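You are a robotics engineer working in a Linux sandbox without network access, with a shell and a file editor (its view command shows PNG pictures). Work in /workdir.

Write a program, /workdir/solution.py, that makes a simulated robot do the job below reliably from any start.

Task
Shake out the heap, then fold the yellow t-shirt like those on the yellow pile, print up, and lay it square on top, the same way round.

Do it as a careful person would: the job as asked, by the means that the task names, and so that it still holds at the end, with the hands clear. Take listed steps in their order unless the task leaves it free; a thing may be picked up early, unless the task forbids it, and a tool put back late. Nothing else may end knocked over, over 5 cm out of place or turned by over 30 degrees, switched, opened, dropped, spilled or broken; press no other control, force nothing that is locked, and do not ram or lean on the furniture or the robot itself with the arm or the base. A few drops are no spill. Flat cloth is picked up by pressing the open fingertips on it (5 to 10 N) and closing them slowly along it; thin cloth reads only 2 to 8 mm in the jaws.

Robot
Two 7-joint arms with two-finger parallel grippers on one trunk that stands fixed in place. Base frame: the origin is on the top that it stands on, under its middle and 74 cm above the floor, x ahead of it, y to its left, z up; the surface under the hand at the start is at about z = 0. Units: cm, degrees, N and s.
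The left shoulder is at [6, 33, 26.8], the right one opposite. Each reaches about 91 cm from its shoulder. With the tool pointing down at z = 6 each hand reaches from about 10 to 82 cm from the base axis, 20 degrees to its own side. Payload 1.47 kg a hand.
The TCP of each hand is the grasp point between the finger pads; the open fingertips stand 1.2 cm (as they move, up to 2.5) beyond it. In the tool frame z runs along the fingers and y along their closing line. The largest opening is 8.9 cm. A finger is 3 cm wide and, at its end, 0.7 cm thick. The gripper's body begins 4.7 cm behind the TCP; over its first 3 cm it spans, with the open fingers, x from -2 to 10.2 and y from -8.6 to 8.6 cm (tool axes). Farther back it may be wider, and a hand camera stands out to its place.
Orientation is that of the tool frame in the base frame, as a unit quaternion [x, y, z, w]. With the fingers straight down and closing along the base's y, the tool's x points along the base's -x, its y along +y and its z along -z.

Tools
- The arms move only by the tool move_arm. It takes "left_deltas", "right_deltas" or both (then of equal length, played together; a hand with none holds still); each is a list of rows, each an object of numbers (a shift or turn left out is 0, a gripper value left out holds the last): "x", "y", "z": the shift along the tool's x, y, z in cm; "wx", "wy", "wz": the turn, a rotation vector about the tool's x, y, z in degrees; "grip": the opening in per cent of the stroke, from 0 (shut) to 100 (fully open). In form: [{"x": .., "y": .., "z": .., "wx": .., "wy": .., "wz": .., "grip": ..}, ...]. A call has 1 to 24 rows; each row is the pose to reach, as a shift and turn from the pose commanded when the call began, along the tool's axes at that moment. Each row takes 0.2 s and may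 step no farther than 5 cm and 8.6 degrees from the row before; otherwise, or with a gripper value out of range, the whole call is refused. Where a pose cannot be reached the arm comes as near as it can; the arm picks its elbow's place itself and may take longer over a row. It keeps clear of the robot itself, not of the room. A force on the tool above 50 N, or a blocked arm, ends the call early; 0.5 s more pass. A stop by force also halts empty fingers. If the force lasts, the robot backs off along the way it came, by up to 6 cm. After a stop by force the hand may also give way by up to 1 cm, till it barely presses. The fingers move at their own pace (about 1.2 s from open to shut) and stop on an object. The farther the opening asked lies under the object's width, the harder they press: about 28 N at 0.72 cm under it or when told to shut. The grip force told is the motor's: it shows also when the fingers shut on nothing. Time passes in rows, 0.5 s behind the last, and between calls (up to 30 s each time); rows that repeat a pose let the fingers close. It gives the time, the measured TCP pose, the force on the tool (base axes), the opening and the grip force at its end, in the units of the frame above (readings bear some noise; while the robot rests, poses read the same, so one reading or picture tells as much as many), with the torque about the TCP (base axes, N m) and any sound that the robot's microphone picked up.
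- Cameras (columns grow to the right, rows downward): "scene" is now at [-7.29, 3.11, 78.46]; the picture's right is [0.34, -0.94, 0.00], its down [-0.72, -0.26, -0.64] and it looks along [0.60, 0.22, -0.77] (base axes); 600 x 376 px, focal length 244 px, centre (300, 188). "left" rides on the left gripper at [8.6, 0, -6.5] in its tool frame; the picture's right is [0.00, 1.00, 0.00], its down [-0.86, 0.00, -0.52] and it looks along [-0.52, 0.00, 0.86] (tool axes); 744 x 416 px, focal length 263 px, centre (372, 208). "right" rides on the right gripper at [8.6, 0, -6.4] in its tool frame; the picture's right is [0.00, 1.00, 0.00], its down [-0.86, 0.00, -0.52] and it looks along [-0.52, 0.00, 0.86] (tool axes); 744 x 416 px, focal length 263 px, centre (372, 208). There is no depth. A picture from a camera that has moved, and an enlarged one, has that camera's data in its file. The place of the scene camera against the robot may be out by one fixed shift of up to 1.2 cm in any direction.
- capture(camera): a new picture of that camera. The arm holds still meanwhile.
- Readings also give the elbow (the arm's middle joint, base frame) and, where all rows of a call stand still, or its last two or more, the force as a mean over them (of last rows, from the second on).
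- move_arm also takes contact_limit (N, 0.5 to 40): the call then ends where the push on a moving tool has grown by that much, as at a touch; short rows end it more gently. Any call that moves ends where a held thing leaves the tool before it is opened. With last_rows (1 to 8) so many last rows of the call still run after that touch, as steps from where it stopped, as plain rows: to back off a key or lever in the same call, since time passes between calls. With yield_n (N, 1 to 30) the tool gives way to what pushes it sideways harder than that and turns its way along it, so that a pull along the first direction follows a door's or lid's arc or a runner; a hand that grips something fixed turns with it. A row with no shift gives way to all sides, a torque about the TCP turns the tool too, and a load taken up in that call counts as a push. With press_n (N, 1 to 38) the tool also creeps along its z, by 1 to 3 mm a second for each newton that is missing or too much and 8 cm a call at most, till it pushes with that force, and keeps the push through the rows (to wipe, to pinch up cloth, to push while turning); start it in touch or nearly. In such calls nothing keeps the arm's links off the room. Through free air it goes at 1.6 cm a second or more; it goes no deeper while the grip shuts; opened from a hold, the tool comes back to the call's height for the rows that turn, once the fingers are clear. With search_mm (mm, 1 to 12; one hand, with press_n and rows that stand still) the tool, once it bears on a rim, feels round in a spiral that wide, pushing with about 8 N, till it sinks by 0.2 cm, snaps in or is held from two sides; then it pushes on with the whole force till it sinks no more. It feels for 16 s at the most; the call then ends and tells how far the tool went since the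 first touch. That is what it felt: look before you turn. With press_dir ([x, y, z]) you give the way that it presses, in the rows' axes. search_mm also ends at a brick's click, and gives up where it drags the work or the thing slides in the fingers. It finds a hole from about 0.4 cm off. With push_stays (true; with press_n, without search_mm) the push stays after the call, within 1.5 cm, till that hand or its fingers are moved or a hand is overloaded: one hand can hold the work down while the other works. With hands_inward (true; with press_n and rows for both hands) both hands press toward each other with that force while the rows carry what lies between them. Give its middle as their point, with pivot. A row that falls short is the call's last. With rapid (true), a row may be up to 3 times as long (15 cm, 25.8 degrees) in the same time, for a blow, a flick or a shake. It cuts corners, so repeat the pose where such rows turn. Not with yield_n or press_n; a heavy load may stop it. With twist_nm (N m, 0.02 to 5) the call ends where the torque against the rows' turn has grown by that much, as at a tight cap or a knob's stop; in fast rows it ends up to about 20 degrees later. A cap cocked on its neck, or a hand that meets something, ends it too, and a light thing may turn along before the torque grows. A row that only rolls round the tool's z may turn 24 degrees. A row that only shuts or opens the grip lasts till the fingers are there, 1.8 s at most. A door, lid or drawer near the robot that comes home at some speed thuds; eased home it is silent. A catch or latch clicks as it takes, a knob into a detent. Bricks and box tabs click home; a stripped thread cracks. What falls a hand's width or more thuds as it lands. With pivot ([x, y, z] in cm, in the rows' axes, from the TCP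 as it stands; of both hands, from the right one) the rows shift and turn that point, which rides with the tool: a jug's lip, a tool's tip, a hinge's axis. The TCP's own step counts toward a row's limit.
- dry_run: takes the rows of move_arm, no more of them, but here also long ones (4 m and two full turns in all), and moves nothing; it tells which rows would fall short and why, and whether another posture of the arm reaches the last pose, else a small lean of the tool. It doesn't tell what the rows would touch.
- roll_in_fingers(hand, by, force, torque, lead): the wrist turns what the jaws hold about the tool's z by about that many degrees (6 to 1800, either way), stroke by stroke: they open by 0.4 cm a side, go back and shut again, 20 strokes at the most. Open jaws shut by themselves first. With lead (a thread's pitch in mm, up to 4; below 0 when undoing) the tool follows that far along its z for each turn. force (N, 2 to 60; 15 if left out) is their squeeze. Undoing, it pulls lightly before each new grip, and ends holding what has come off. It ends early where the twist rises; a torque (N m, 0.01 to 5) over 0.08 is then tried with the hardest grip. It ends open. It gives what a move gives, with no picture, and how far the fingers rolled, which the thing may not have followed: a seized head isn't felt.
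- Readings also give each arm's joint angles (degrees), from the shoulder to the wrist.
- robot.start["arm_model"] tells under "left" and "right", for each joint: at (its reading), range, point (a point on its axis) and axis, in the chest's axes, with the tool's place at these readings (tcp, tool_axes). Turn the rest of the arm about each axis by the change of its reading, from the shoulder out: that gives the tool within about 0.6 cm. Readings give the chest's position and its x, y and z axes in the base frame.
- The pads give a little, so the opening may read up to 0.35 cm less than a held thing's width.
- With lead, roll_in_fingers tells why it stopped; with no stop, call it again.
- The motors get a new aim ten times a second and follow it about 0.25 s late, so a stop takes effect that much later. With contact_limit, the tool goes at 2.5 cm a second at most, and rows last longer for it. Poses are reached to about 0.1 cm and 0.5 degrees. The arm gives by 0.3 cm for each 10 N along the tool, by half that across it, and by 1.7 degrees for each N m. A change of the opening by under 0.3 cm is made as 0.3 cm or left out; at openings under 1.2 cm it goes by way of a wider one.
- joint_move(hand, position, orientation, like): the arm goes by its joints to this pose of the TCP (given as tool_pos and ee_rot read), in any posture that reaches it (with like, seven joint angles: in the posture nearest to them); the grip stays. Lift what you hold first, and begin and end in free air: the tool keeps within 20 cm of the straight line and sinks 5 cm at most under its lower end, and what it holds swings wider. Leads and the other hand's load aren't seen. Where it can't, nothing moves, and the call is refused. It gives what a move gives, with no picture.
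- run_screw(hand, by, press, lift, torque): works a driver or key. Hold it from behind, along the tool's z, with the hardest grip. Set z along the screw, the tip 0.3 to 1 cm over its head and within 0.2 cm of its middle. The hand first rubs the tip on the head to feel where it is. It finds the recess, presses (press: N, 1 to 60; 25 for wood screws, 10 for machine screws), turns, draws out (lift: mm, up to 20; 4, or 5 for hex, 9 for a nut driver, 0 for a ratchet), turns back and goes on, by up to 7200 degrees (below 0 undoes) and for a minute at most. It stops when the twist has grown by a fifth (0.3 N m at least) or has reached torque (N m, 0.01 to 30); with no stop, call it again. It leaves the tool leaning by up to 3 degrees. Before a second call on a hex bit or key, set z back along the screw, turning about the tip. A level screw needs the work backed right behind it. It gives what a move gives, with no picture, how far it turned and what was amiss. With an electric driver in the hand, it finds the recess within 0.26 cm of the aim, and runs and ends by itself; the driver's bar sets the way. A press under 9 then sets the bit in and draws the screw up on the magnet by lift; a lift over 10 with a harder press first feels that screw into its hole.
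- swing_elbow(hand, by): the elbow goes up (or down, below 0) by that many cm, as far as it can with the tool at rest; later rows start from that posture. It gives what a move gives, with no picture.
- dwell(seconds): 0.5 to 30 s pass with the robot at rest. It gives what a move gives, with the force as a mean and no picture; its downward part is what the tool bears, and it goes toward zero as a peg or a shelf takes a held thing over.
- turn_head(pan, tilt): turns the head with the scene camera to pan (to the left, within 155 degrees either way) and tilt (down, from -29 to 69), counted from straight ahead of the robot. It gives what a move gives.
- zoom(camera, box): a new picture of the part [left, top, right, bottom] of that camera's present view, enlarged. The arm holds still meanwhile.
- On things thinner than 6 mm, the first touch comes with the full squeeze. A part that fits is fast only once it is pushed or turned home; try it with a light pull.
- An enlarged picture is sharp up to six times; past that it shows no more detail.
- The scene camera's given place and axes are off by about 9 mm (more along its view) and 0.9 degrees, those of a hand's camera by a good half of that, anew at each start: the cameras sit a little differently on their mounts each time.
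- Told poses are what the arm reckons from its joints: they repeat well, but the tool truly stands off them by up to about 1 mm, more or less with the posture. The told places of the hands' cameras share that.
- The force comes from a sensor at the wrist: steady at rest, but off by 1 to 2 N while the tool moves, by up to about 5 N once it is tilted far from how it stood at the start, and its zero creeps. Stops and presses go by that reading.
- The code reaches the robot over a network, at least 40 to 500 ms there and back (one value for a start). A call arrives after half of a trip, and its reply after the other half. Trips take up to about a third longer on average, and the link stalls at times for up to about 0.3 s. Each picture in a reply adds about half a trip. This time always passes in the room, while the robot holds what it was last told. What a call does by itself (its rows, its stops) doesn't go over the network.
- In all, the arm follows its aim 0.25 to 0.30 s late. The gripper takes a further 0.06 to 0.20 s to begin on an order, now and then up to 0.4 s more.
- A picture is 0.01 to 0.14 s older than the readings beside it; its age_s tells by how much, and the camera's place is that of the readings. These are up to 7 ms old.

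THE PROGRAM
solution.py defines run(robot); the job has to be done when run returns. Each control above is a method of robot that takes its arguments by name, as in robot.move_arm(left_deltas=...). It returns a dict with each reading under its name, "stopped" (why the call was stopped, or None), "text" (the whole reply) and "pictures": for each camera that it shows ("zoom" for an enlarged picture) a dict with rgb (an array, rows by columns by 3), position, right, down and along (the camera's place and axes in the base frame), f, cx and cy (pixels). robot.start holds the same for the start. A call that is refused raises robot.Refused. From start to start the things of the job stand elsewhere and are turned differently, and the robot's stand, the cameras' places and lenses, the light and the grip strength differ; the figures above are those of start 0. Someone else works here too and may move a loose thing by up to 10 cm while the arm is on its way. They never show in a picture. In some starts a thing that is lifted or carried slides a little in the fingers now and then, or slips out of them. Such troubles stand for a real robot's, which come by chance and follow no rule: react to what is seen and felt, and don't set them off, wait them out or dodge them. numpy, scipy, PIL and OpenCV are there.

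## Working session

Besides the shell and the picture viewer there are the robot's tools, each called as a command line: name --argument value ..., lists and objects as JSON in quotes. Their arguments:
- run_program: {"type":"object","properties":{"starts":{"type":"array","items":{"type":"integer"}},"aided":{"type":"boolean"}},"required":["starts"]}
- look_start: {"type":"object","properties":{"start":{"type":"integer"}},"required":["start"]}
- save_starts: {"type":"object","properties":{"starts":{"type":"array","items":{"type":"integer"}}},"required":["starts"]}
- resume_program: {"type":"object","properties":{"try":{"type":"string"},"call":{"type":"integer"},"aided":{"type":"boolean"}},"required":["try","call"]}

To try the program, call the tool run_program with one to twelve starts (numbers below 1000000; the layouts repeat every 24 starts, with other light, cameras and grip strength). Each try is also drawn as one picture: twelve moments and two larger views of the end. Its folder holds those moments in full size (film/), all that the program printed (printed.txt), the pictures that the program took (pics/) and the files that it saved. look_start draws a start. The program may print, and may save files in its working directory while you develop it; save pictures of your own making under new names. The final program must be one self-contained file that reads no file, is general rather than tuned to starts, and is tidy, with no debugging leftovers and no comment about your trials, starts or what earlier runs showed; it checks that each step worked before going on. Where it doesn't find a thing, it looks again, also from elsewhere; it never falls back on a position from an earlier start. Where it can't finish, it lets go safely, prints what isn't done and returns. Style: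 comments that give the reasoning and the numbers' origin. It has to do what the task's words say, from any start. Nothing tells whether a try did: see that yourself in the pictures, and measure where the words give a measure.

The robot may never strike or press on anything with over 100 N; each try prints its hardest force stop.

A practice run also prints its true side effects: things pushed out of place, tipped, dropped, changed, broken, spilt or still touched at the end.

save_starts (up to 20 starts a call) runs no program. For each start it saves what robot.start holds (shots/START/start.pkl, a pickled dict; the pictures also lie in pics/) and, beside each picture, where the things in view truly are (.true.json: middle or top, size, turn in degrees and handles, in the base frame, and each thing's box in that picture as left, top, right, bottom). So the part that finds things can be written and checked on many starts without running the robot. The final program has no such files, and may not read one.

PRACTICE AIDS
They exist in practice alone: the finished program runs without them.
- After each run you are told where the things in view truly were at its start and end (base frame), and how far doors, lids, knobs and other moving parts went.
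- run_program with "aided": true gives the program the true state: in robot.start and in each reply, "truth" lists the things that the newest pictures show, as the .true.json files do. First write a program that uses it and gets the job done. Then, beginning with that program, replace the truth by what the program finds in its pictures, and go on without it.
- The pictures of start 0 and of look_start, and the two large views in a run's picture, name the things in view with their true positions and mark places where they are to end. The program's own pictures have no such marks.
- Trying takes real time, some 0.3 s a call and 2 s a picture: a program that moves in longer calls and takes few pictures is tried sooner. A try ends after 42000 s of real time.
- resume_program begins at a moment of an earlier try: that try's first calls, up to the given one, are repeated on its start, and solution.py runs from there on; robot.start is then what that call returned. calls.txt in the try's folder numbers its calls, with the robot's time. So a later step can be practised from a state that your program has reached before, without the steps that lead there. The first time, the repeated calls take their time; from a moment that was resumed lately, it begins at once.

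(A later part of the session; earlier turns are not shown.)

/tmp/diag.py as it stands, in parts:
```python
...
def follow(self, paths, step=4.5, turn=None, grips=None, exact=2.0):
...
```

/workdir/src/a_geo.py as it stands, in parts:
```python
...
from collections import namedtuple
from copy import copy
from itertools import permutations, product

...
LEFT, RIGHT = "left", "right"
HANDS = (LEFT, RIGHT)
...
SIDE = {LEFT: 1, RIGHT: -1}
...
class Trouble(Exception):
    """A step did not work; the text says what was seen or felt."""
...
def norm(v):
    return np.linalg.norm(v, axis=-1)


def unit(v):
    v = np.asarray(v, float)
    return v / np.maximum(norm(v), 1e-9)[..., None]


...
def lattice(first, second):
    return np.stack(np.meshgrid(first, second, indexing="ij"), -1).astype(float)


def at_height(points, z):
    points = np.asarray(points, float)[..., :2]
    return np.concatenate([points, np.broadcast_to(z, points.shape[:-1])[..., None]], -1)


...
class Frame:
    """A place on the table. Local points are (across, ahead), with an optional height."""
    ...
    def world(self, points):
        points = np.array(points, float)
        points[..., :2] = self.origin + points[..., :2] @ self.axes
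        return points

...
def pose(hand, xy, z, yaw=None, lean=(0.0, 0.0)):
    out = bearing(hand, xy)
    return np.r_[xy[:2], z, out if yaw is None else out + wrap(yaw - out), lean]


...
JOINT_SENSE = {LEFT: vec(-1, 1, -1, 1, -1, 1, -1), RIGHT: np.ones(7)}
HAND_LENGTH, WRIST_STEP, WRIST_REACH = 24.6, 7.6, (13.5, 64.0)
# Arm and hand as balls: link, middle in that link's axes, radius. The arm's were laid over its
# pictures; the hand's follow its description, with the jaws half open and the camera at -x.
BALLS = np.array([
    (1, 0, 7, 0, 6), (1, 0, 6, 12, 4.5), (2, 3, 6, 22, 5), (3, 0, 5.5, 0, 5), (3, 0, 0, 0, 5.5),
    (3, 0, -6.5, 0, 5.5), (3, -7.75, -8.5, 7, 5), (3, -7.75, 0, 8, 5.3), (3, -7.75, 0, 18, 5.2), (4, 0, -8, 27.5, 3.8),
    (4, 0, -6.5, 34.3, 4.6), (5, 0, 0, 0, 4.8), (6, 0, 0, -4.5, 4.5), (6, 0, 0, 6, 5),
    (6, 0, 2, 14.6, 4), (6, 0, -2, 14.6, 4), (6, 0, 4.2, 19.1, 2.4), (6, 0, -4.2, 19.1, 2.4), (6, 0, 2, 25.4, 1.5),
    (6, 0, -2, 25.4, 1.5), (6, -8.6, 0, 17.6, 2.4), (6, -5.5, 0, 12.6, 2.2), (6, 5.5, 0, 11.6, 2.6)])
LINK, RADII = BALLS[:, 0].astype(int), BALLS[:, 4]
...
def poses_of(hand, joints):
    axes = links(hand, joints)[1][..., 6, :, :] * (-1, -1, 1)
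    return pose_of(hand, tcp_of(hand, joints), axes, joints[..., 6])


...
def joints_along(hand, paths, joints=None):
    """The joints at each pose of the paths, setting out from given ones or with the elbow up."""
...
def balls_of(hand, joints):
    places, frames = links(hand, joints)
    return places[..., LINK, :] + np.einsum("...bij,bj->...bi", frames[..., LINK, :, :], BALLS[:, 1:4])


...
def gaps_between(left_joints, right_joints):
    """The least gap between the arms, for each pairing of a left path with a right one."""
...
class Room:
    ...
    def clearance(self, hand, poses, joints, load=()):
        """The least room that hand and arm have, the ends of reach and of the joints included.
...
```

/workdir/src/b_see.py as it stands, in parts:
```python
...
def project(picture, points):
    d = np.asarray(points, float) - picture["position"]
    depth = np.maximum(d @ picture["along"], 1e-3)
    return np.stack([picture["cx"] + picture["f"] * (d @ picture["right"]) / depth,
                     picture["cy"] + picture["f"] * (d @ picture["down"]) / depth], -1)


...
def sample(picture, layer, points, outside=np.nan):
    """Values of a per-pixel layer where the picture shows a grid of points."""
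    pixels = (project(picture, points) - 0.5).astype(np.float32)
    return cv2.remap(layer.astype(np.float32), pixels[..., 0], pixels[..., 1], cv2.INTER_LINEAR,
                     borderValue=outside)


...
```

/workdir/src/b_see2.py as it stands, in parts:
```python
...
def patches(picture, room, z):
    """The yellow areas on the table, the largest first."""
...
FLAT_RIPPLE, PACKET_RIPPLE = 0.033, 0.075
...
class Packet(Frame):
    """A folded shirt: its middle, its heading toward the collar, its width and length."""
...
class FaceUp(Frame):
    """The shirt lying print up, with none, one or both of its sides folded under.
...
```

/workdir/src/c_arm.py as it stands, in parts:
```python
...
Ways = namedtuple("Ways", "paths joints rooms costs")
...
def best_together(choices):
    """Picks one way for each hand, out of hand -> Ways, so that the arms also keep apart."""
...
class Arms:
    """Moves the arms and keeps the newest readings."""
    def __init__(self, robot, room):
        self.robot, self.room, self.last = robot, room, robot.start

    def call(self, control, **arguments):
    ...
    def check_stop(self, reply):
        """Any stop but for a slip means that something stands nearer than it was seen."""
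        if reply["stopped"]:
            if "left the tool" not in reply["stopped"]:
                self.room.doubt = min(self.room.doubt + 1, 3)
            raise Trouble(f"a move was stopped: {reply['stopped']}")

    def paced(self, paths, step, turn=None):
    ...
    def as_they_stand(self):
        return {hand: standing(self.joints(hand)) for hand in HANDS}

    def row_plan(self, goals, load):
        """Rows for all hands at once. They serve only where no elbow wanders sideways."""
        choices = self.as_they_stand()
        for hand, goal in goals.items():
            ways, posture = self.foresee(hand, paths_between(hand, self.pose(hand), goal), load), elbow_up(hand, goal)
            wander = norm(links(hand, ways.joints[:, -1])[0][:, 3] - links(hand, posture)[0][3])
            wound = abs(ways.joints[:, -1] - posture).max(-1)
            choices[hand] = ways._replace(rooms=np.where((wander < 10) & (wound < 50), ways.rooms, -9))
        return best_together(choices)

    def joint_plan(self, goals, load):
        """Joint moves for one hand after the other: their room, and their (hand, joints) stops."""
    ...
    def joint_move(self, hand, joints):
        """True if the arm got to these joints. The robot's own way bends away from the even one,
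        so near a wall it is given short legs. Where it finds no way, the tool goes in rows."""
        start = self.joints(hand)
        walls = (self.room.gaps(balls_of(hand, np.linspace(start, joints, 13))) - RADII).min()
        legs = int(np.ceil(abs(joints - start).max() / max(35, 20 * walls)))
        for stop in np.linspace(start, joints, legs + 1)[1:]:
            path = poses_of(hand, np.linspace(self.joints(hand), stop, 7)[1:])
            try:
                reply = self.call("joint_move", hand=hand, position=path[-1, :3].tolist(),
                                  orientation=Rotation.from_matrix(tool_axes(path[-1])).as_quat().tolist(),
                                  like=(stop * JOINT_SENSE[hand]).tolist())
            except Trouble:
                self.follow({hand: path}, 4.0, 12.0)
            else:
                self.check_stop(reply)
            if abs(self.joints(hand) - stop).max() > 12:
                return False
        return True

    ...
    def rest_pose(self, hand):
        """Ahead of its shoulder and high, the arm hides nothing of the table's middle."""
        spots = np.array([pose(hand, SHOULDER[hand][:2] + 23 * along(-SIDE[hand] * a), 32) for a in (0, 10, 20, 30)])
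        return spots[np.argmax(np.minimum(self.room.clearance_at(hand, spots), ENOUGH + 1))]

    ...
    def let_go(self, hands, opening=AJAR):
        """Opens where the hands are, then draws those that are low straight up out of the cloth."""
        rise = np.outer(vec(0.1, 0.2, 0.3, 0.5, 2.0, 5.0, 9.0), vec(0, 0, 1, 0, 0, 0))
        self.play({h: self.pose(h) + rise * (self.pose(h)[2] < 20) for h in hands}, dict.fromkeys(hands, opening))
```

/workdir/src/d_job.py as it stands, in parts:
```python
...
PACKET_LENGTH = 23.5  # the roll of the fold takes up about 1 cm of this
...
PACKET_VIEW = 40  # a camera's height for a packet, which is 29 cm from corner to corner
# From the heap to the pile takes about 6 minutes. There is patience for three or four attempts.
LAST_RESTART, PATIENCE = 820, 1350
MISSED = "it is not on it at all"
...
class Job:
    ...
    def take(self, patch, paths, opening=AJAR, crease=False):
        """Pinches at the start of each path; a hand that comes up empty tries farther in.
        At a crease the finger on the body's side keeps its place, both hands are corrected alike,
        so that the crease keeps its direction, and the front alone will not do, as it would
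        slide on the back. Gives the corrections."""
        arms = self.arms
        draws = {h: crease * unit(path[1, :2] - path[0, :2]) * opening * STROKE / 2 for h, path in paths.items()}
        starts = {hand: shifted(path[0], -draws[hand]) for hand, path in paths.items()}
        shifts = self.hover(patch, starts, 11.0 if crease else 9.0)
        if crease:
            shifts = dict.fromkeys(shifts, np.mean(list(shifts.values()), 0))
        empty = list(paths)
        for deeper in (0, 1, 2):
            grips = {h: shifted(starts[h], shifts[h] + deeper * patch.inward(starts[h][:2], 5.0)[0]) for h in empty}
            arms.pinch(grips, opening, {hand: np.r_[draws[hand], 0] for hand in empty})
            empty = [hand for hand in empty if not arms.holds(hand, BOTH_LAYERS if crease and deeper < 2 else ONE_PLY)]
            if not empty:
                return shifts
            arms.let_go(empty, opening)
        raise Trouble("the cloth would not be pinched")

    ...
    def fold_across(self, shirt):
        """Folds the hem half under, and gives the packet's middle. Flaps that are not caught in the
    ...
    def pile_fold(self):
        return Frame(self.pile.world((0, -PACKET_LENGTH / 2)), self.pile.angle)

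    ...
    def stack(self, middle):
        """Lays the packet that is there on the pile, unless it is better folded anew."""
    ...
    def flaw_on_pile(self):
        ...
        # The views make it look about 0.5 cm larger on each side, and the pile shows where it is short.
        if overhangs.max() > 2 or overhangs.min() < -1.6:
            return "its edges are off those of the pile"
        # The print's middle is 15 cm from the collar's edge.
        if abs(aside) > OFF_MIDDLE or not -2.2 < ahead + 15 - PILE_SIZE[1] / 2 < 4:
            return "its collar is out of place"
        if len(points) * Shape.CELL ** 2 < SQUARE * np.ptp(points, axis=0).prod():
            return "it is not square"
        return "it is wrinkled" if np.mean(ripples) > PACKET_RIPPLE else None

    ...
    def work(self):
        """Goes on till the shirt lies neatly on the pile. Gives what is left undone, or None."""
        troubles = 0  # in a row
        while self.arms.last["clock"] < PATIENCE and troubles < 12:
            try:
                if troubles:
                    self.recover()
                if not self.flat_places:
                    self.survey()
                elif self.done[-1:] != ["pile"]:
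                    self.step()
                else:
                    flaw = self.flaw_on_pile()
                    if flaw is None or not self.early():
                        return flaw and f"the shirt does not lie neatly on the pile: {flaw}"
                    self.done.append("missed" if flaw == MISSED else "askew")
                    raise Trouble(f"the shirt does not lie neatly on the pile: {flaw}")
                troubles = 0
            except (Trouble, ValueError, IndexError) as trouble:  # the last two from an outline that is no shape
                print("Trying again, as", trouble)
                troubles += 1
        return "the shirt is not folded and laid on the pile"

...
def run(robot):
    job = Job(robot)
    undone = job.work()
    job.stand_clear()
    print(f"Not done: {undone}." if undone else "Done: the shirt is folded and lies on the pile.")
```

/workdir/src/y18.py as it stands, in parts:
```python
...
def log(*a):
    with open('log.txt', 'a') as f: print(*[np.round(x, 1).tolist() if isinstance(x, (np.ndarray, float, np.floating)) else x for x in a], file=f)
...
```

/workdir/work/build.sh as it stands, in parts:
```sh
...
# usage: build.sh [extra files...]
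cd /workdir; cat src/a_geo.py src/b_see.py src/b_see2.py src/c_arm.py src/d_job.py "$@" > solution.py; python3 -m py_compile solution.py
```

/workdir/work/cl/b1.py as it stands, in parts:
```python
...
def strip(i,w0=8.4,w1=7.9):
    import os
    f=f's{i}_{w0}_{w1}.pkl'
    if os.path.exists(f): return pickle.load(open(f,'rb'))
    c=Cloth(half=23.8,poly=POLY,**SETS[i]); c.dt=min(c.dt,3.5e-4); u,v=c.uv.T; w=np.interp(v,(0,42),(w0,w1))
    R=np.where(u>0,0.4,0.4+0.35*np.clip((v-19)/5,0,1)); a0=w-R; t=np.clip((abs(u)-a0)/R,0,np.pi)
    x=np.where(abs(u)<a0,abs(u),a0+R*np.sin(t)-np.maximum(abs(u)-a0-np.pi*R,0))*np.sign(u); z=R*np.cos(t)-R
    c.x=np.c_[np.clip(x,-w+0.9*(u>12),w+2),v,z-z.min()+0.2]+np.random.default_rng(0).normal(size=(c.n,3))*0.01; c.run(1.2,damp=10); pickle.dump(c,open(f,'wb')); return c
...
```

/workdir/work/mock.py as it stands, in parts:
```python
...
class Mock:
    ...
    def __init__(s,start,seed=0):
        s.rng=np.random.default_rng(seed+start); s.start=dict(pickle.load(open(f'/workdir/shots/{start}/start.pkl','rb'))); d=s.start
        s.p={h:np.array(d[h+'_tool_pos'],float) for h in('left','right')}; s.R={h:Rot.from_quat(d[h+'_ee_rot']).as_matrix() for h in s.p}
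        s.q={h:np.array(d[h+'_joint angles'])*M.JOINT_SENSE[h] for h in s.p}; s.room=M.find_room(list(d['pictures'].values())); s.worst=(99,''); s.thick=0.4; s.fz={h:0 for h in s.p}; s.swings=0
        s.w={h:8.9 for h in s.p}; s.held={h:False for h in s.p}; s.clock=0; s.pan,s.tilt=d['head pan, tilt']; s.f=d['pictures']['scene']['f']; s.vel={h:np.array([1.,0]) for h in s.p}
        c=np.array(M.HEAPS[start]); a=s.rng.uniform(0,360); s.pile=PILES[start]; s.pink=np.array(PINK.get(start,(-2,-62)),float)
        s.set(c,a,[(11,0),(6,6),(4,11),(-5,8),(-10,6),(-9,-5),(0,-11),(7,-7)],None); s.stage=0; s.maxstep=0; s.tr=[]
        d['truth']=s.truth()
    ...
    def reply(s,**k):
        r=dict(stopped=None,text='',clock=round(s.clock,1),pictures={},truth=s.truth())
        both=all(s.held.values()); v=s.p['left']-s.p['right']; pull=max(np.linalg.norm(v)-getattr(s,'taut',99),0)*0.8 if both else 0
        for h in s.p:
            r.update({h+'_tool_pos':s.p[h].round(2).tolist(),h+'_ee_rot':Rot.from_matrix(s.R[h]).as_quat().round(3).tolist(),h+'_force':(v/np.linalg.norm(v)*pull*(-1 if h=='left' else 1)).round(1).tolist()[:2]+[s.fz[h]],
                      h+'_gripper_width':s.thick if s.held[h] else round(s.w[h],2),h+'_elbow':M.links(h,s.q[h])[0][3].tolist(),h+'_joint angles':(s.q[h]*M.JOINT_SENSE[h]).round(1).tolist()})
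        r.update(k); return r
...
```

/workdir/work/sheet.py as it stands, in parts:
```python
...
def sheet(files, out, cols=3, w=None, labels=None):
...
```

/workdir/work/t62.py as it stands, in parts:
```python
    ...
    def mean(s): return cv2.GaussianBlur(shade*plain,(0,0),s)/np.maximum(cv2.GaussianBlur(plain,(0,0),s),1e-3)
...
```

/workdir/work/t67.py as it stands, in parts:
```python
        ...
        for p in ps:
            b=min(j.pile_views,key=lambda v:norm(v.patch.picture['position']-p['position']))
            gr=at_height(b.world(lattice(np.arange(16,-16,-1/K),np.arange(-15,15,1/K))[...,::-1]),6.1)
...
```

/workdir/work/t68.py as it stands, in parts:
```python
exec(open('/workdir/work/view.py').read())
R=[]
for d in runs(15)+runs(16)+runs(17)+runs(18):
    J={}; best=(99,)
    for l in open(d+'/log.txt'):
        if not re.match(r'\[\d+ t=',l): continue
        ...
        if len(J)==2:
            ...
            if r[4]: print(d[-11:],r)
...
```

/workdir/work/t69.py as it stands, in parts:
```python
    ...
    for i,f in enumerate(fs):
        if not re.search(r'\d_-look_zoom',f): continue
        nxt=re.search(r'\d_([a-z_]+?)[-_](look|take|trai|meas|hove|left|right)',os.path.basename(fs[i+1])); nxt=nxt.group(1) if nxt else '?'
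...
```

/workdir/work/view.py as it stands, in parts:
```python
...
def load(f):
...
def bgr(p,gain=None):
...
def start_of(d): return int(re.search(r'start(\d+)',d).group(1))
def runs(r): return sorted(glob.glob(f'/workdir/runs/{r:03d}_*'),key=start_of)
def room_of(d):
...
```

View /workdir/work/a.png

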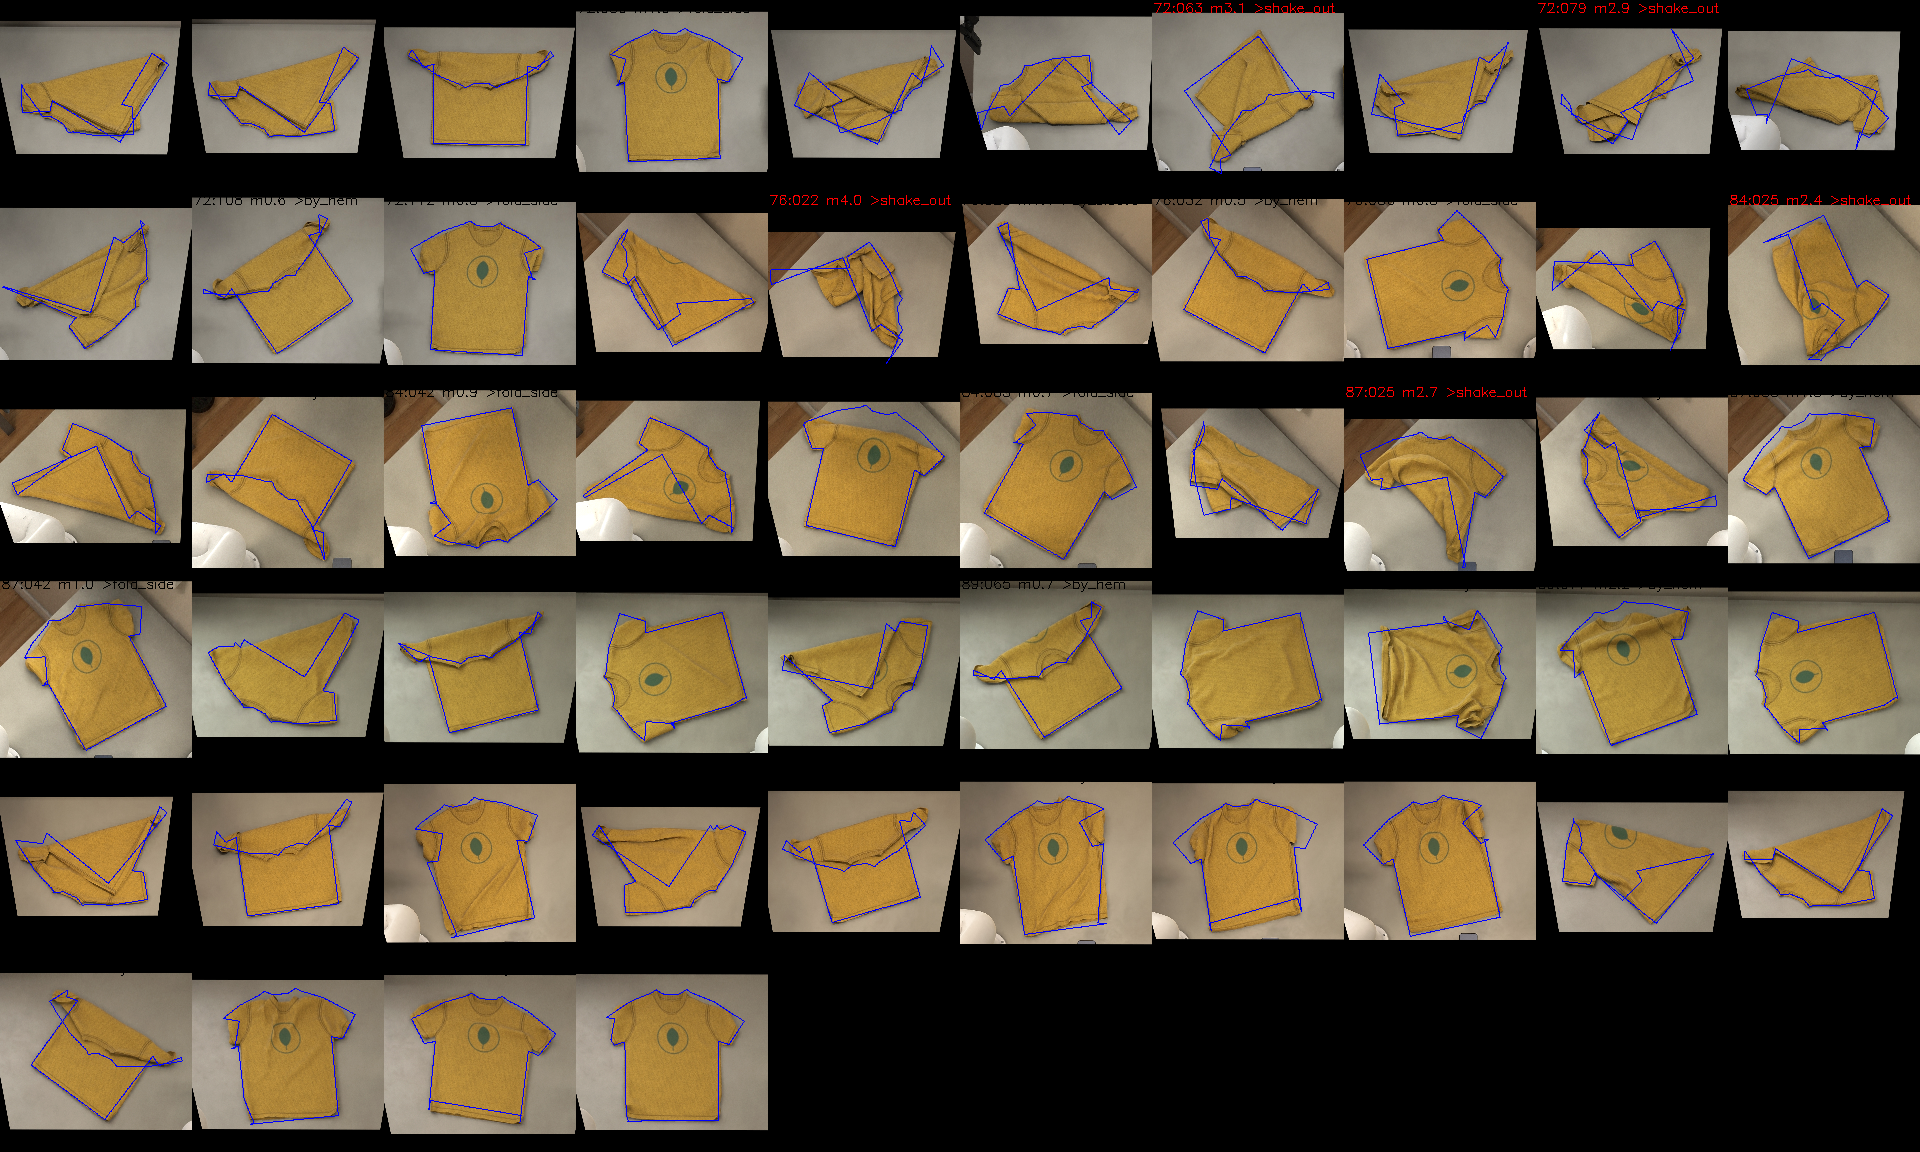

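```bash
cd /workdir; ls runs/018_start73/film runs/018_start73/pics | tail -30; cat > work/t70.py <<'EOF'
exec(open('/workdir/work/view.py').read())
ims=[]
fs=[f for d in runs(18)+runs(17) for f in sorted(glob.glob(d+'/p*trai-look_scene.pkl'))]
pick=[]
for f in fs:
    p=load(f); r=p['reading']; 
    if 'left_joint angles' not in r: continue
    j=np.array(r['left_joint angles'])*JOINT_SENSE[LEFT]; px=project(p,balls_of(LEFT,j)); n=((px>0)&(px<(600,376))).all(1)[:12].sum(); pick.append((n,f))
pick.sort(reverse=True); seen=set()
for n,f in pick:
    p=load(f); r=p['reading']; key=tuple(np.round(np.array(r['left_joint angles'][:2])/25))
    if key in seen: continue
    seen.add(key); im=bgr(p)
    for h in HANDS:
        b=balls_of(h,np.array(r[h+'_joint angles'])*JOINT_SENSE[h])
        for k,(c,rad) in enumerate(zip(b,RADII)):
            dep=(c-p['position'])@p['along']
            if dep>5 and k<14: cv2.circle(im,tuple(project(p,c).astype(int)),int(rad*p['f']/dep),(0,0,255) if h==LEFT else (255,0,0),1); cv2.putText(im,str(k),tuple(project(p,c).astype(int)),0,0.4,(0,0,255),1)
    ims.append(im)
    if len(ims)==4: break
sheet(ims,'work/a.png',2,None,['']*len(ims))
EOF
python3 work/t70.py
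```

```text
024_right.json
024_right.png
040_scene.json
040_scene.png
041_zoom.json
041_zoom.png
047_left.json
047_left.png
058_scene.json
058_scene.png
059_zoom.json
059_zoom.png
061_right.json
061_right.png
075_scene.json
075_scene.png
076_zoom.json
076_zoom.png
080_left.json
080_left.png
081_right.json
081_right.png
094_scene.json
094_scene.png
095_zoom.json
095_zoom.png
097_left.json
097_left.png
098_right.json
098_right.png
```

View /workdir/work/a.png

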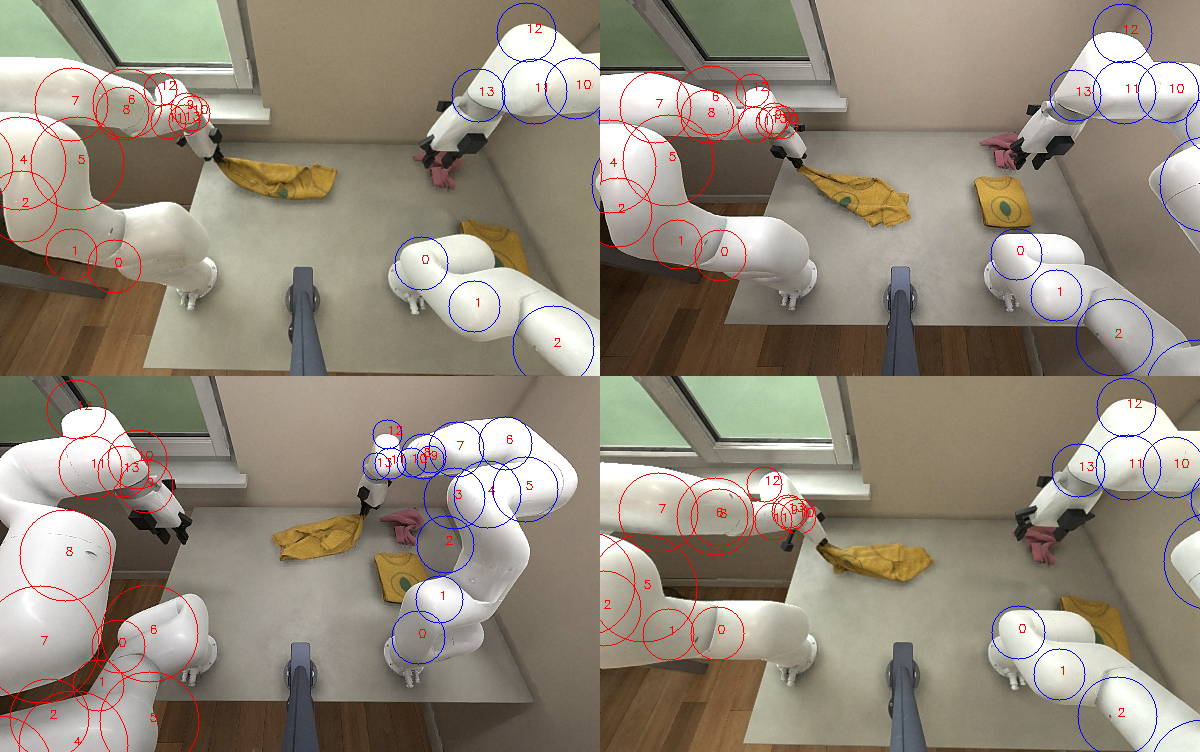

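View /workdir/runs/018_start73/film.png

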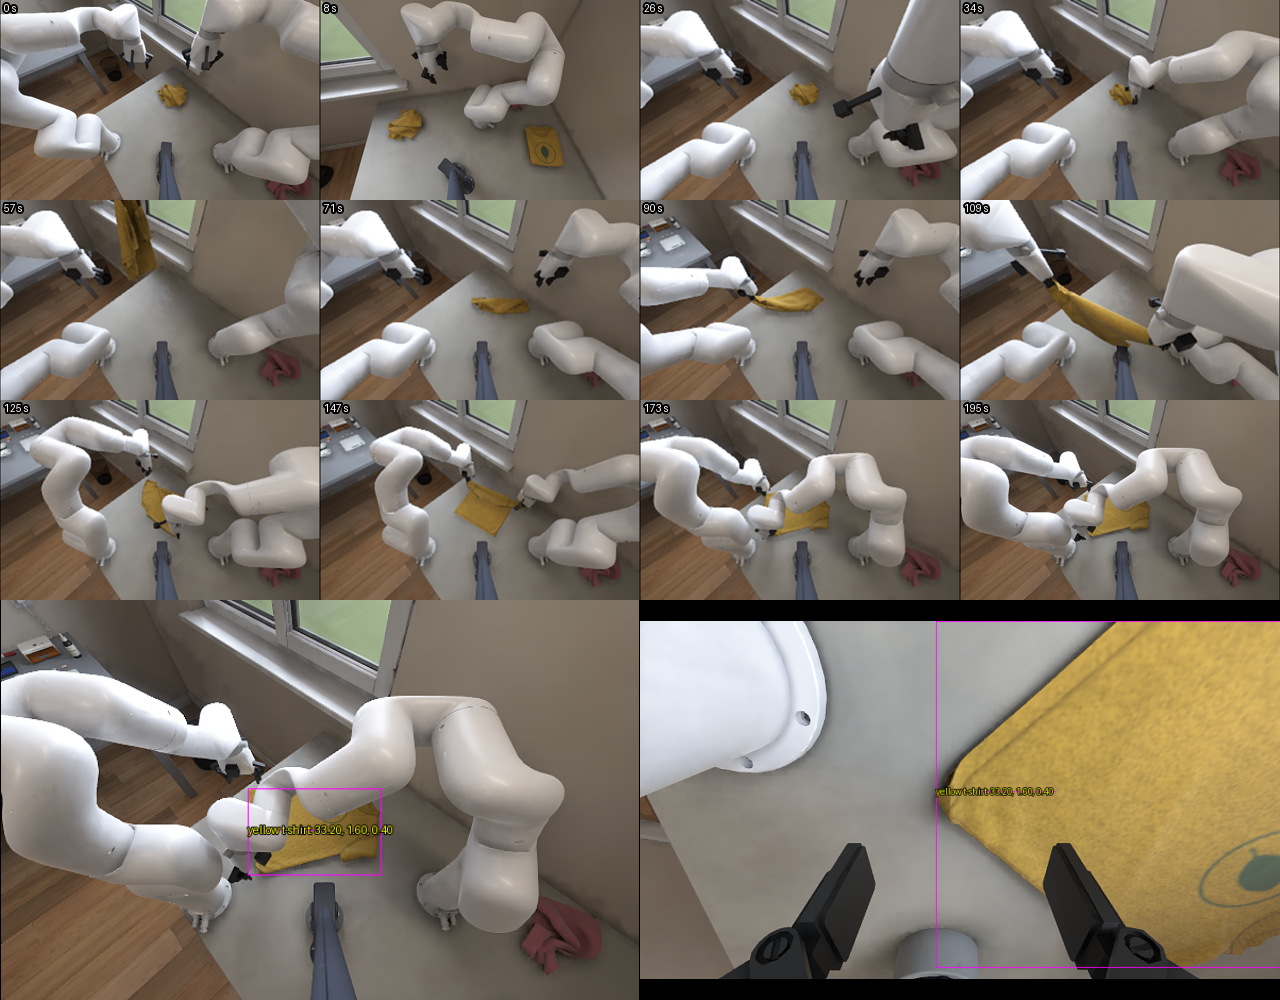

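```bash
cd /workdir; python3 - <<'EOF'
s=open('src/a_geo.py').read()
s=s.replace("""# Arm and hand as balls: link, middle in that link's axes, radius. The arm's were laid over its
# pictures; the hand's follow its description, with the jaws half open and the camera at -x.""",
"""# The right arm as balls: link, middle in that link's axes, radius; the left is its mirror image. The arm's
# were laid over its pictures; the hand's follow its description, with the jaws half open and the camera at -x.""")
s=s.replace("""frames[..., LINK, :, :], BALLS[:, 1:4])""","""frames[..., LINK, :, :], BALLS[:, 1:4] * (1, -SIDE[hand], 1))""")
open('src/a_geo.py','w').write(s)
EOF
python3 work/t68.py | sed -n '1p;13,22p'; sed -i 's/if len(ims)==4/if len(ims)==6/; s/sheet(ims,.work\/a.png.,2/sheet(ims,"work\/a1.png",3/' work/t70.py; python3 work/t70.py
cat > work/t71.py <<'EOF'
exec(open('/workdir/work/view.py').read())
def near(p,room,z,c): return min(patches(p,room,z),key=lambda q:norm(q.centre-c)-q.area/30)
ims=[];K=5
def view(p,fr,z,ys,w=13):
    gr=at_height(fr.world(lattice(np.arange(ys[0],ys[1],-1/K),np.arange(-w,w,1/K))[...,::-1]),z)
    im=np.dstack([sample(p,bgr(p)[...,k],gr,0) for k in range(3)]); im=np.clip(im*215/max(np.percentile(im[...,2],97),1),0,255).astype(np.uint8)
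    cv2.line(im,(w*K,0),(w*K,999),(255,0,0),1); return im
for d in runs(18):
    room=room_of(d); fs=sorted(glob.glob(d+'/p*.pkl')); L=open(d+'/log.txt').read()
    W=[]
    for m in re.finditer(r'>> fold_across(.*?)>> stack(.*?)(?:<< flaw_on_pile|<< TROUBLE stack)',L,re.S):
        a=re.findall(r"press_n.*? L 6 \[[^\]]*\] w (\S+).* R 6 \[[^\]]*\] w (\S+)",m.group(1)); b=re.findall(r"R (?:6|9) (\[[^\]]*\]) w (0\.\d+)",m.group(2))
        W.append((a,[x[1] for x in b][:2],[x[0] for x in b][:1],re.findall(r'measure_packet (\[.*)',m.group(2))[-1:]))
    n=0
    for i,f in enumerate(fs):
        if 'stack-meas' in f and 'stack-meas' not in fs[i+1]:
            z=[g for g in fs[:i] if '_-look_zoom' in g][-1]; p=load(z); s=FaceUp(patches(p,room,0.5)[0]); a=view(p,s,0.5,(47,-3))
            p=load(f); b=Packet(near(p,room,1.5,s.world((0,29)))); c=view(p,b,1.5,(15,-15))
            cv2.putText(a,f'{start_of(d)}.{n}',(1,12),0,0.45,(0,0,0),1); cv2.putText(c,f'{b.width:.1f}x{b.length:.1f} f{b.fill:.2f}',(1,12),0,0.42,(0,0,0),1)
            ims.append(np.vstack([a,c])); print(start_of(d),n,W[n]); n+=1
sheet(ims,'work/a.png',9,None,['']*len(ims))
EOF
python3 work/t71.py
```

```text
018_start73 (0.1, 0, 13, '[88 t', 'STOP')
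018_start73 (-0.0, 0, 13, '[100 ', 'STOP')
018_start73 (-0.7, 0, 13, '[101 ', 'STOP')
018_start73 (-0.7, 0, 13, '[102 ', 'STOP')
((-4.0, 18, 12, '[208 ', ''), '016_start15')
((-2.4, 22, 22, '[247 ', ''), '016_start12')
((-2.3, 18, 12, '[161 ', ''), '/016_start3')
((-1.9, 0, 22, '[94 t', ''), '017_start55')
((-1.8, 18, 20, '[152 ', ''), '016_start13')
((-1.5, 22, 22, '[203 ', ''), '/016_start0')
((-1.4, 22, 22, '[221 ', ''), '/016_start5')
72 0 ([('0.79', '0.65')], [], [], ['[44.9, 3.3] 0.6 21.6 24.2 0.831 print [0.6, -2.7]'])
72 1 ([('0.67', '0.77')], ['0.77', '0.72'], ['[37.2, 4.5, 3.5, 90.5, 8.5, 30.1]'], ['[45.5, 5.4] -1.6 16.9 23.7 0.921 print [0.9, -4.1]'])
75 0 ([('0.73', '0.68')], ['0.83', '0.73'], ['[32.1, 9.4, 3.3, 13.4, -7.2, -10.0]'], ['[33.6, 0.8] -75.8 18.5 24.6 0.874 print [1.3, -2.1]'])
76 0 ([('0.76', '0.68')], ['0.68', '0.65'], ['[27.2, 0.9, 3.4, 20.5, 21.8, -0.4]'], ['[30.3, -6.3] -71.0 18.6 22.4 0.885 print [1.7, -3.3]'])
77 0 ([('0.65', '0.75')], ['0.75', '0.73'], ['[38.4, 8.1, 3.2, -104.4, 10.9, 7.6]'], ['[44.5, 6.1] -15.3 18.7 23.0 0.896 print [-0.4, -3.9]'])
80 0 ([('0.81', '0.68')], ['0.73', '0.65'], ['[34.3, 7.7, 3.2, -78.0, 6.1, 11.6]'], ['[42.3, 8.7] 11.5 19.1 26.0 0.899 print [1.1, -2.4]'])
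80 1 ([('0.68', '0.65')], ['0.73', '0.68'], ['[37.3, 16.7, 3.2, -76.0, -5.5, -10.7]'], ['[28.5, 13.3] -166.9 20.2 24.9 0.85 print [-1.5, -2.6]'])
80 2 ([('0.73', '0.75')], ['0.75', '0.68'], ['[35.0, 6.7, 3.2, -79.0, 6.3, 11.5]'], ['[42.7, 7.9] 10.5 19.4 25.4 0.853 print [-0.8, -3.5]'])
84 0 ([('0.63', '0.63')], ['0.8', '0.67'], ['[36.8, 16.0, 3.1, -79.3, -7.6, -0.5]'], ['[29.0, 14.1] -169.4 18.9 21.8 0.892 print [-1.1, -3.6]'])
84 1 ([('0.0', '0.67'), ('5.75', '5.88'), ('0.67', '0.67')], ['0.76', '0.71'], ['[35.2, 12.2, 3.2, 52.0, 7.0, -4.4]'], ['[41.2, 7.2] -38.3 17.3 22.4 0.892 print [0.2, -4.1]'])
87 0 ([('0.72', '0.68')], ['0.86', '0.79'], ['[36.9, 1.8, 3.2, -62.4, 3.2, 12.6]'], ['[42.5, 5.6] 26.9 19.1 24.0 0.888 print [-0.3, -3.7]'])
89 0 ([('0.72', '0.72')], ['0.75', '0.72'], ['[37.0, -4.3, 3.2, 12.3, -1.0, 8.0]'], ['[35.3, 2.1] 102.5 18.5 23.2 0.875 print [-2.4, -4.3]'])
89 1 ([('0.64', '0.72')], ['0.81', '0.72'], ['[39.2, -5.9, 3.2, 10.5, -1.3, 8.1]'], ['[37.8, 1.1] 100.4 19.0 23.4 0.883 print [-1.1, -4.2]'])
91 0 ([('0.72', '0.76')], ['0.72', '0.72'], ['[37.1, -1.9, 3.3, 57.2, 1.7, -12.2]'], ['[43.3, -6.8] -32.5 17.6 23.1 0.912 print [1.0, -3.5]'])
92 0 ([('0.72', '0.72')], ['0.79', '0.68'], ['[32.9, 11.1, 3.1, -80.2, 6.7, 11.7]'], ['[41.7, 12.0] 8.7 18.6 25.7 0.912 print [-1.3, -2.7]'])
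92 1 ([('0.68', '0.65')], ['0.76', '0.72'], ['[31.1, 8.1, 3.1, -79.5, 6.0, 11.4]'], ['[39.3, 9.9] 9.7 19.8 25.7 0.882 print [-1.8, -3.4]'])
94 0 ([('0.77', '0.77')], ['0.83', '0.8'], ['[37.8, 5.6, 3.2, 88.0, 9.1, 9.9]'], ['[45.5, 5.0] -2.7 16.9 24.9 0.914 print [0.8, -3.0]'])
```

View /workdir/work/a1.png

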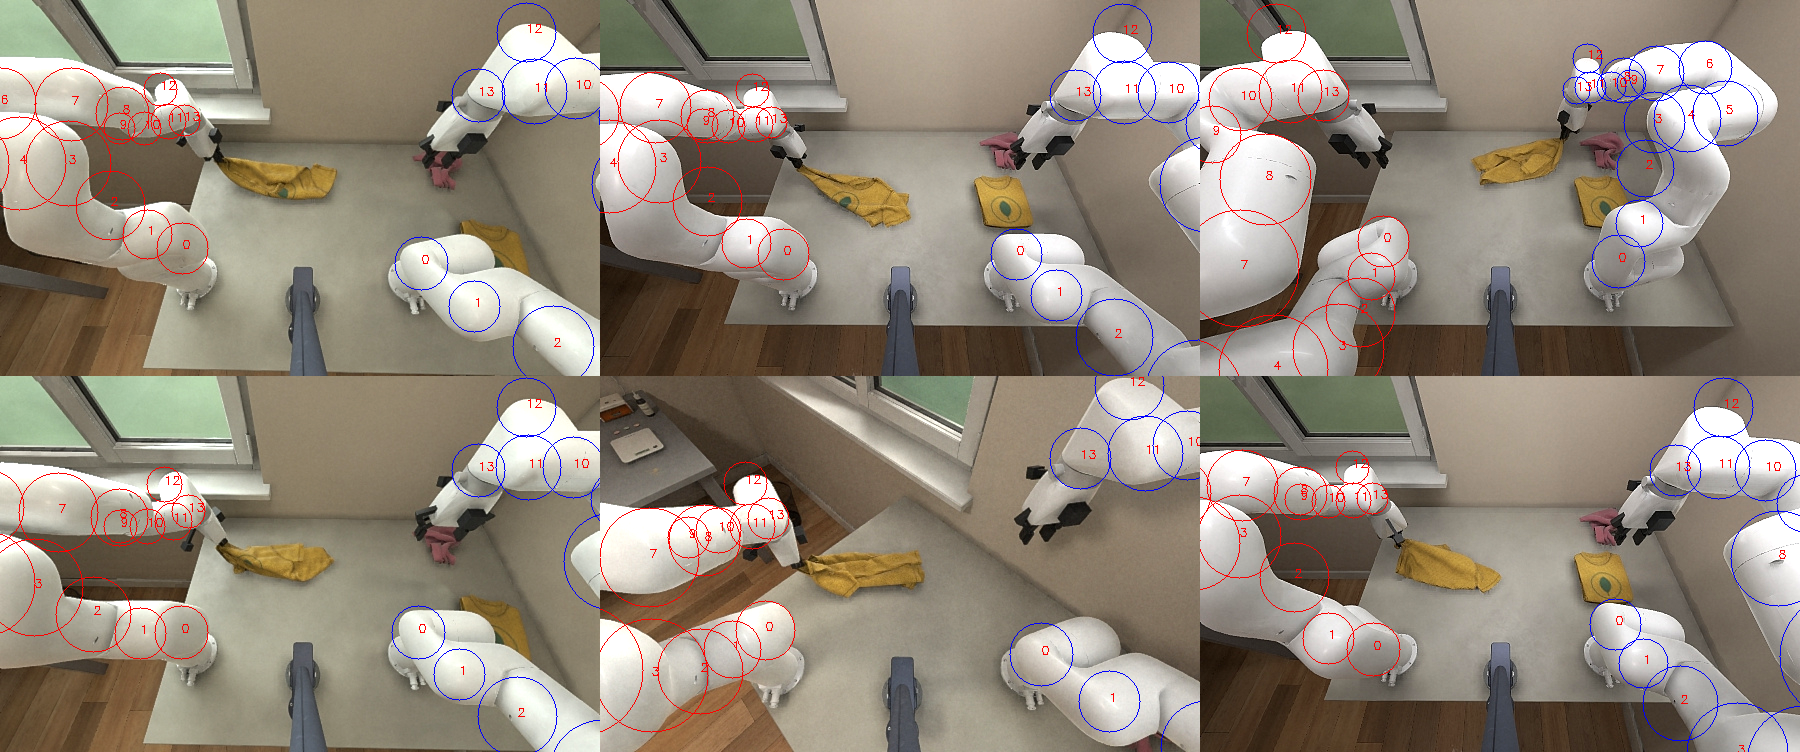

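View /workdir/work/a.png

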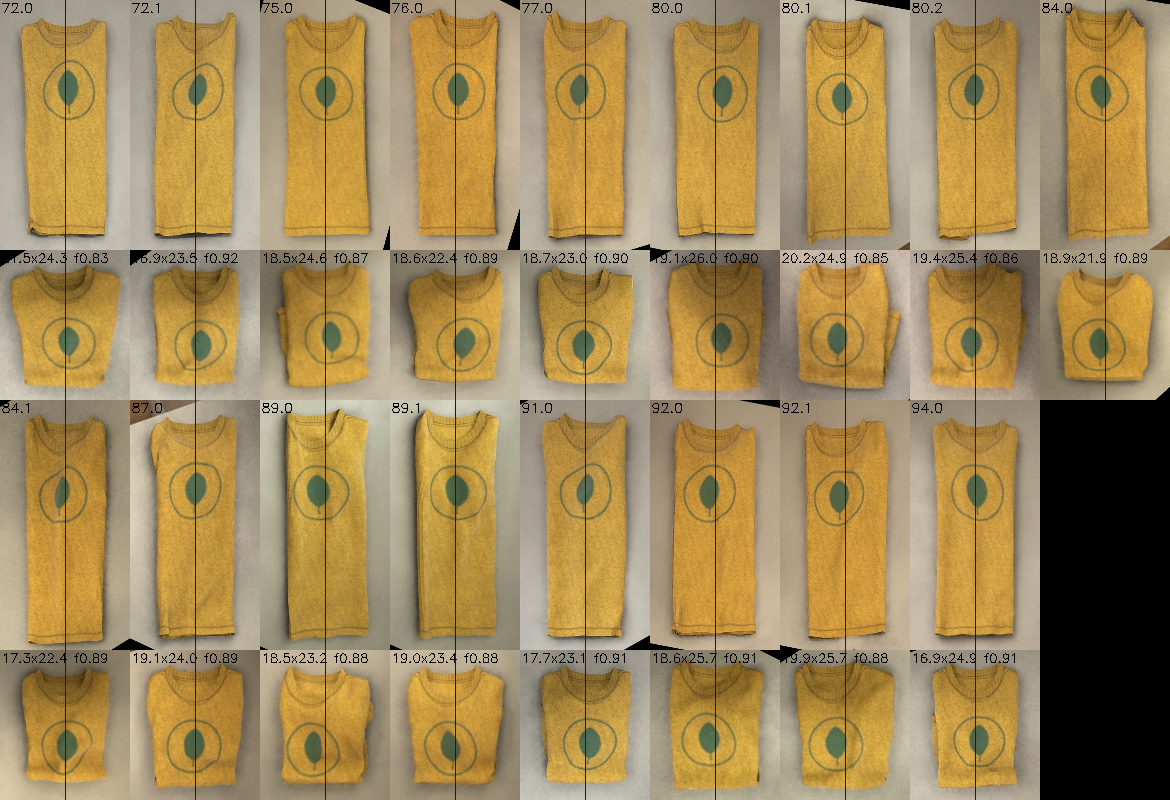

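```bash
cd /workdir; ls -l --time-style=full-iso runs/018_start72/film.png runs/018_start72/log.txt runs/018_start72/p001* runs/018_start94/p001* runs/018_start94/film.png | cut -c24-; python3 - <<'EOF'
def sub(f,*pairs):
    s=open(f).read()
    for a,b in pairs:
        assert s.count(a)==1,(f,a,s.count(a)); s=s.replace(a,b)
    open(f,'w').write(s)
sub('src/a_geo.py',("(2, 3, 6, 22, 5)","(2, 0, 0, 18, 5.3)"),("from copy import copy\n","from contextlib import suppress\nfrom copy import copy\n"))
sub('src/c_arm.py',
("""        self.robot, self.room, self.last = robot, room, robot.start
""","""        self.robot, self.room, self.last, self.blocked = robot, room, robot.start, False
"""),
("""        \"\"\"Any stop but for a slip means that something stands nearer than it was seen.\"\"\"
        if reply["stopped"]:
            if "left the tool" not in reply["stopped"]:
                self.room.doubt = min(self.room.doubt + 1, 3)
            raise Trouble(f"a move was stopped: {reply['stopped']}")
""","""        \"\"\"A stop that is neither a slip nor due to the other arm means that a wall is nearer than it was seen.\"\"\"
        why = reply["stopped"]
        if why:
            self.blocked = "left the tool" not in why
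            if self.blocked and "other arm" not in why:
                self.room.doubt = min(self.room.doubt + 1, 3)
            raise Trouble(f"a move was stopped: {why}")
"""),
("""                self.follow({hand: path}, 4.0, 12.0)
""","""                self.follow({hand: path}, 4.0, 12.0, exact=np.inf)
"""),
("""    def row_plan(self, goals, load):
""","""    def draw_back(self):
        \"\"\"After a block, each hand goes 5 cm the way that gives its arm the most room, from the other arm too.\"\"\"
        self.blocked = False
        steps = np.pad(5 * unit(list(product((-1, 0, 1), (-1, 0, 1), (0.2, 1)))), ((0, 0), (0, 3)))
        for hand in HANDS:
            paths = self.pose(hand) + np.stack([steps / 2, steps], 1)
            joints = joints_along(hand, paths, self.joints(hand))[:, 1:]
            ways = Ways(paths, joints, self.room.clearance(hand, paths[:, 1:], joints)[:, 0], -steps[:, 2] / 20)
            with suppress(Trouble):  # this hand may be free only once the other has gone
                self.play({hand: best_together({**self.as_they_stand(), hand: ways}).paths[hand]})

    def row_plan(self, goals, load):
"""))
sub('src/d_job.py',
("""        arms = self.arms
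        low = [hand""","""        arms = self.arms
        if arms.blocked:
            arms.draw_back()
        low = [hand"""),
("""        return Frame(self.pile.world((0, -PACKET_LENGTH / 2)), self.pile.angle)""",
"""        \"\"\"Where the packet's fold is to lie. The sleeve that was folded last widens its right side by about 1 cm.\"\"\"
        return Frame(self.pile.world((-0.4, -PACKET_LENGTH / 2)), self.pile.angle)"""),
("""        return "it is wrinkled" if np.mean(ripples) > PACKET_RIPPLE else None""",
"""        # A wrinkle shows from both sides, the step down to the pile only from one.
        return "it is wrinkled" if min(ripples) > PACKET_RIPPLE else None"""),
("""There is patience for three or four attempts.
LAST_RESTART, PATIENCE = 820, 1350""","""There is patience for three attempts.
LAST_RESTART, PATIENCE = 700, 1020"""))
EOF
work/build.sh src/y18.py /tmp/diag.py; (work/all.sh | sed 's/ s: /:/g; s/Done: the shirt is folded and lies on the pile./DONE/; s/Trying again, as/!!/g; s/the pinch has not taken all of the packet.s layers/thin/g; s/the shirt does not lie neatly on the pile: its collar is out of place/collar/g; s/[0-9]*:\(side\|across\|carry\|pile\)|//g' > /tmp/all.txt) > /dev/null 2>&1 &
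sleep 3; cat > work/t72.py <<'EOF'
exec(open('/workdir/work/view.py').read())
room=room_of('/workdir/runs/018_start73')
for J in ({LEFT:[0,3,10,148,-1,28,10],RIGHT:[69,25,13,116,-9,40,28]},{LEFT:[0,-4,10,149,1,35,9],RIGHT:[67,21,15,116,-8,44,27]}):
    J={h:np.array(j,float)*JOINT_SENSE[h] for h,j in J.items()}
    a=Arms.__new__(Arms); a.room=room; a.joints=lambda h:J[h]; a.pose=lambda h:poses_of(h,J[h][None])[0]
    gap=lambda: gaps_between(J[LEFT][None,None],J[RIGHT][None,None])[0,0].round(1)
    def play(tr,grips=None):
        for h,t in tr.items():
            p=a.pose(h); J[h]=joints_along(h,t[None],J[h])[0,-1]; print(h,(t[-1]-p)[:3].round(1),'gap',gap())
    a.play=play; print('gap',gap()); a.draw_back(); a.let_go(HANDS)
    a.as_they_stand(); g={h:a.rest_pose(h) for h in HANDS}; print('park rows',a.row_plan(g,()).room,'joints',a.joint_plan(g,())[0])
EOF
python3 work/t72.py
```

```text
t 1357238 1970-01-01 00:00:00.000000000 +0000 runs/018_start72/film.png
t   90068 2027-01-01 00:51:46.876118661 +0000 runs/018_start72/log.txt
t   96826 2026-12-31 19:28:44.330196981 +0000 runs/018_start72/p001_survey_left.pkl
t 1405094 1970-01-01 00:00:00.000000000 +0000 runs/018_start94/film.png
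t   93542 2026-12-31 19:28:05.132385527 +0000 runs/018_start94/p001_survey_left.pkl
gap 0.1
left [ 0.  -4.9  1. ] gap 0.4
right [ 2.9 -2.9  2.9] gap 4.1
left [0. 0. 9.] gap 4.1
right [0. 0. 9.] gap 3.2
park rows 3.1933670043945312 joints 4.768759598383404
gap 0.0
left [-3.5 -3.5  0.7] gap 0.3
right [ 2.9 -2.9  2.9] gap 4.6
left [0. 0. 9.] gap 4.7
right [0. 0. 9.] gap 2.8
park rows 2.7635210037231444 joints 4.637378420153695
```

```bash
cd /workdir; cat src/a_geo.py src/b_see.py src/b_see2.py src/c_arm.py src/d_job.py > /tmp/clean.py; python3 - <<'EOF'
import ast,re,collections
s=open('/tmp/clean.py').read(); t=ast.parse(s)
words=collections.Counter(re.findall(r'[A-Za-z_]\w*',re.sub(r'#.*|""".*?"""','',re.sub(r'""".*?"""','',s,flags=re.S))))
print('once:',[w for w,c in words.items() if c==1 and (re.search(rf'(def|class|import) {w}\b',s) or re.search(rf'^(\w+, )*{w}(, \w+)* = ',s,re.M) or re.search(rf'self\.{w}\b[^(\n]* = ',s))])
for f in ast.walk(t):
    if isinstance(f,ast.FunctionDef):
        st={n.id for n in ast.walk(f) if isinstance(n,ast.Name) and isinstance(n.ctx,ast.Store)}|{a.arg for a in f.args.args}
        ld={n.id for n in ast.walk(f) if isinstance(n,ast.Name) and isinstance(n.ctx,ast.Load)}
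        u=st-ld-{'_','self'}
        if u: print(f.name,u)
L=s.split('\n'); print(len(L),'lines; >125:',[(i+1,len(l)) for i,l in enumerate(L) if len(l)>125])
print([l.strip() for l in L if re.search(r'#.*\b(run|trial|start \d|batch|earlier|tried|debug)',l)])
EOF
grep -n "open(\|pickle\|truth" /tmp/clean.py; cat /tmp/all.txt
```

```text
once: ['numpy']
1911 lines; >125: [(275, 128), (490, 129), (583, 132), (768, 126), (879, 126), (987, 128), (1085, 126)]
['# The crease runs out through this sleeve, so the shirt ends there in a point.', '# Opening and press for a pinch through all layers, and what is tried next if it takes too few.', "# runs from 7 degrees on one side of the tool's z to 38 on the other, so it is 0.9 heights long."]
```

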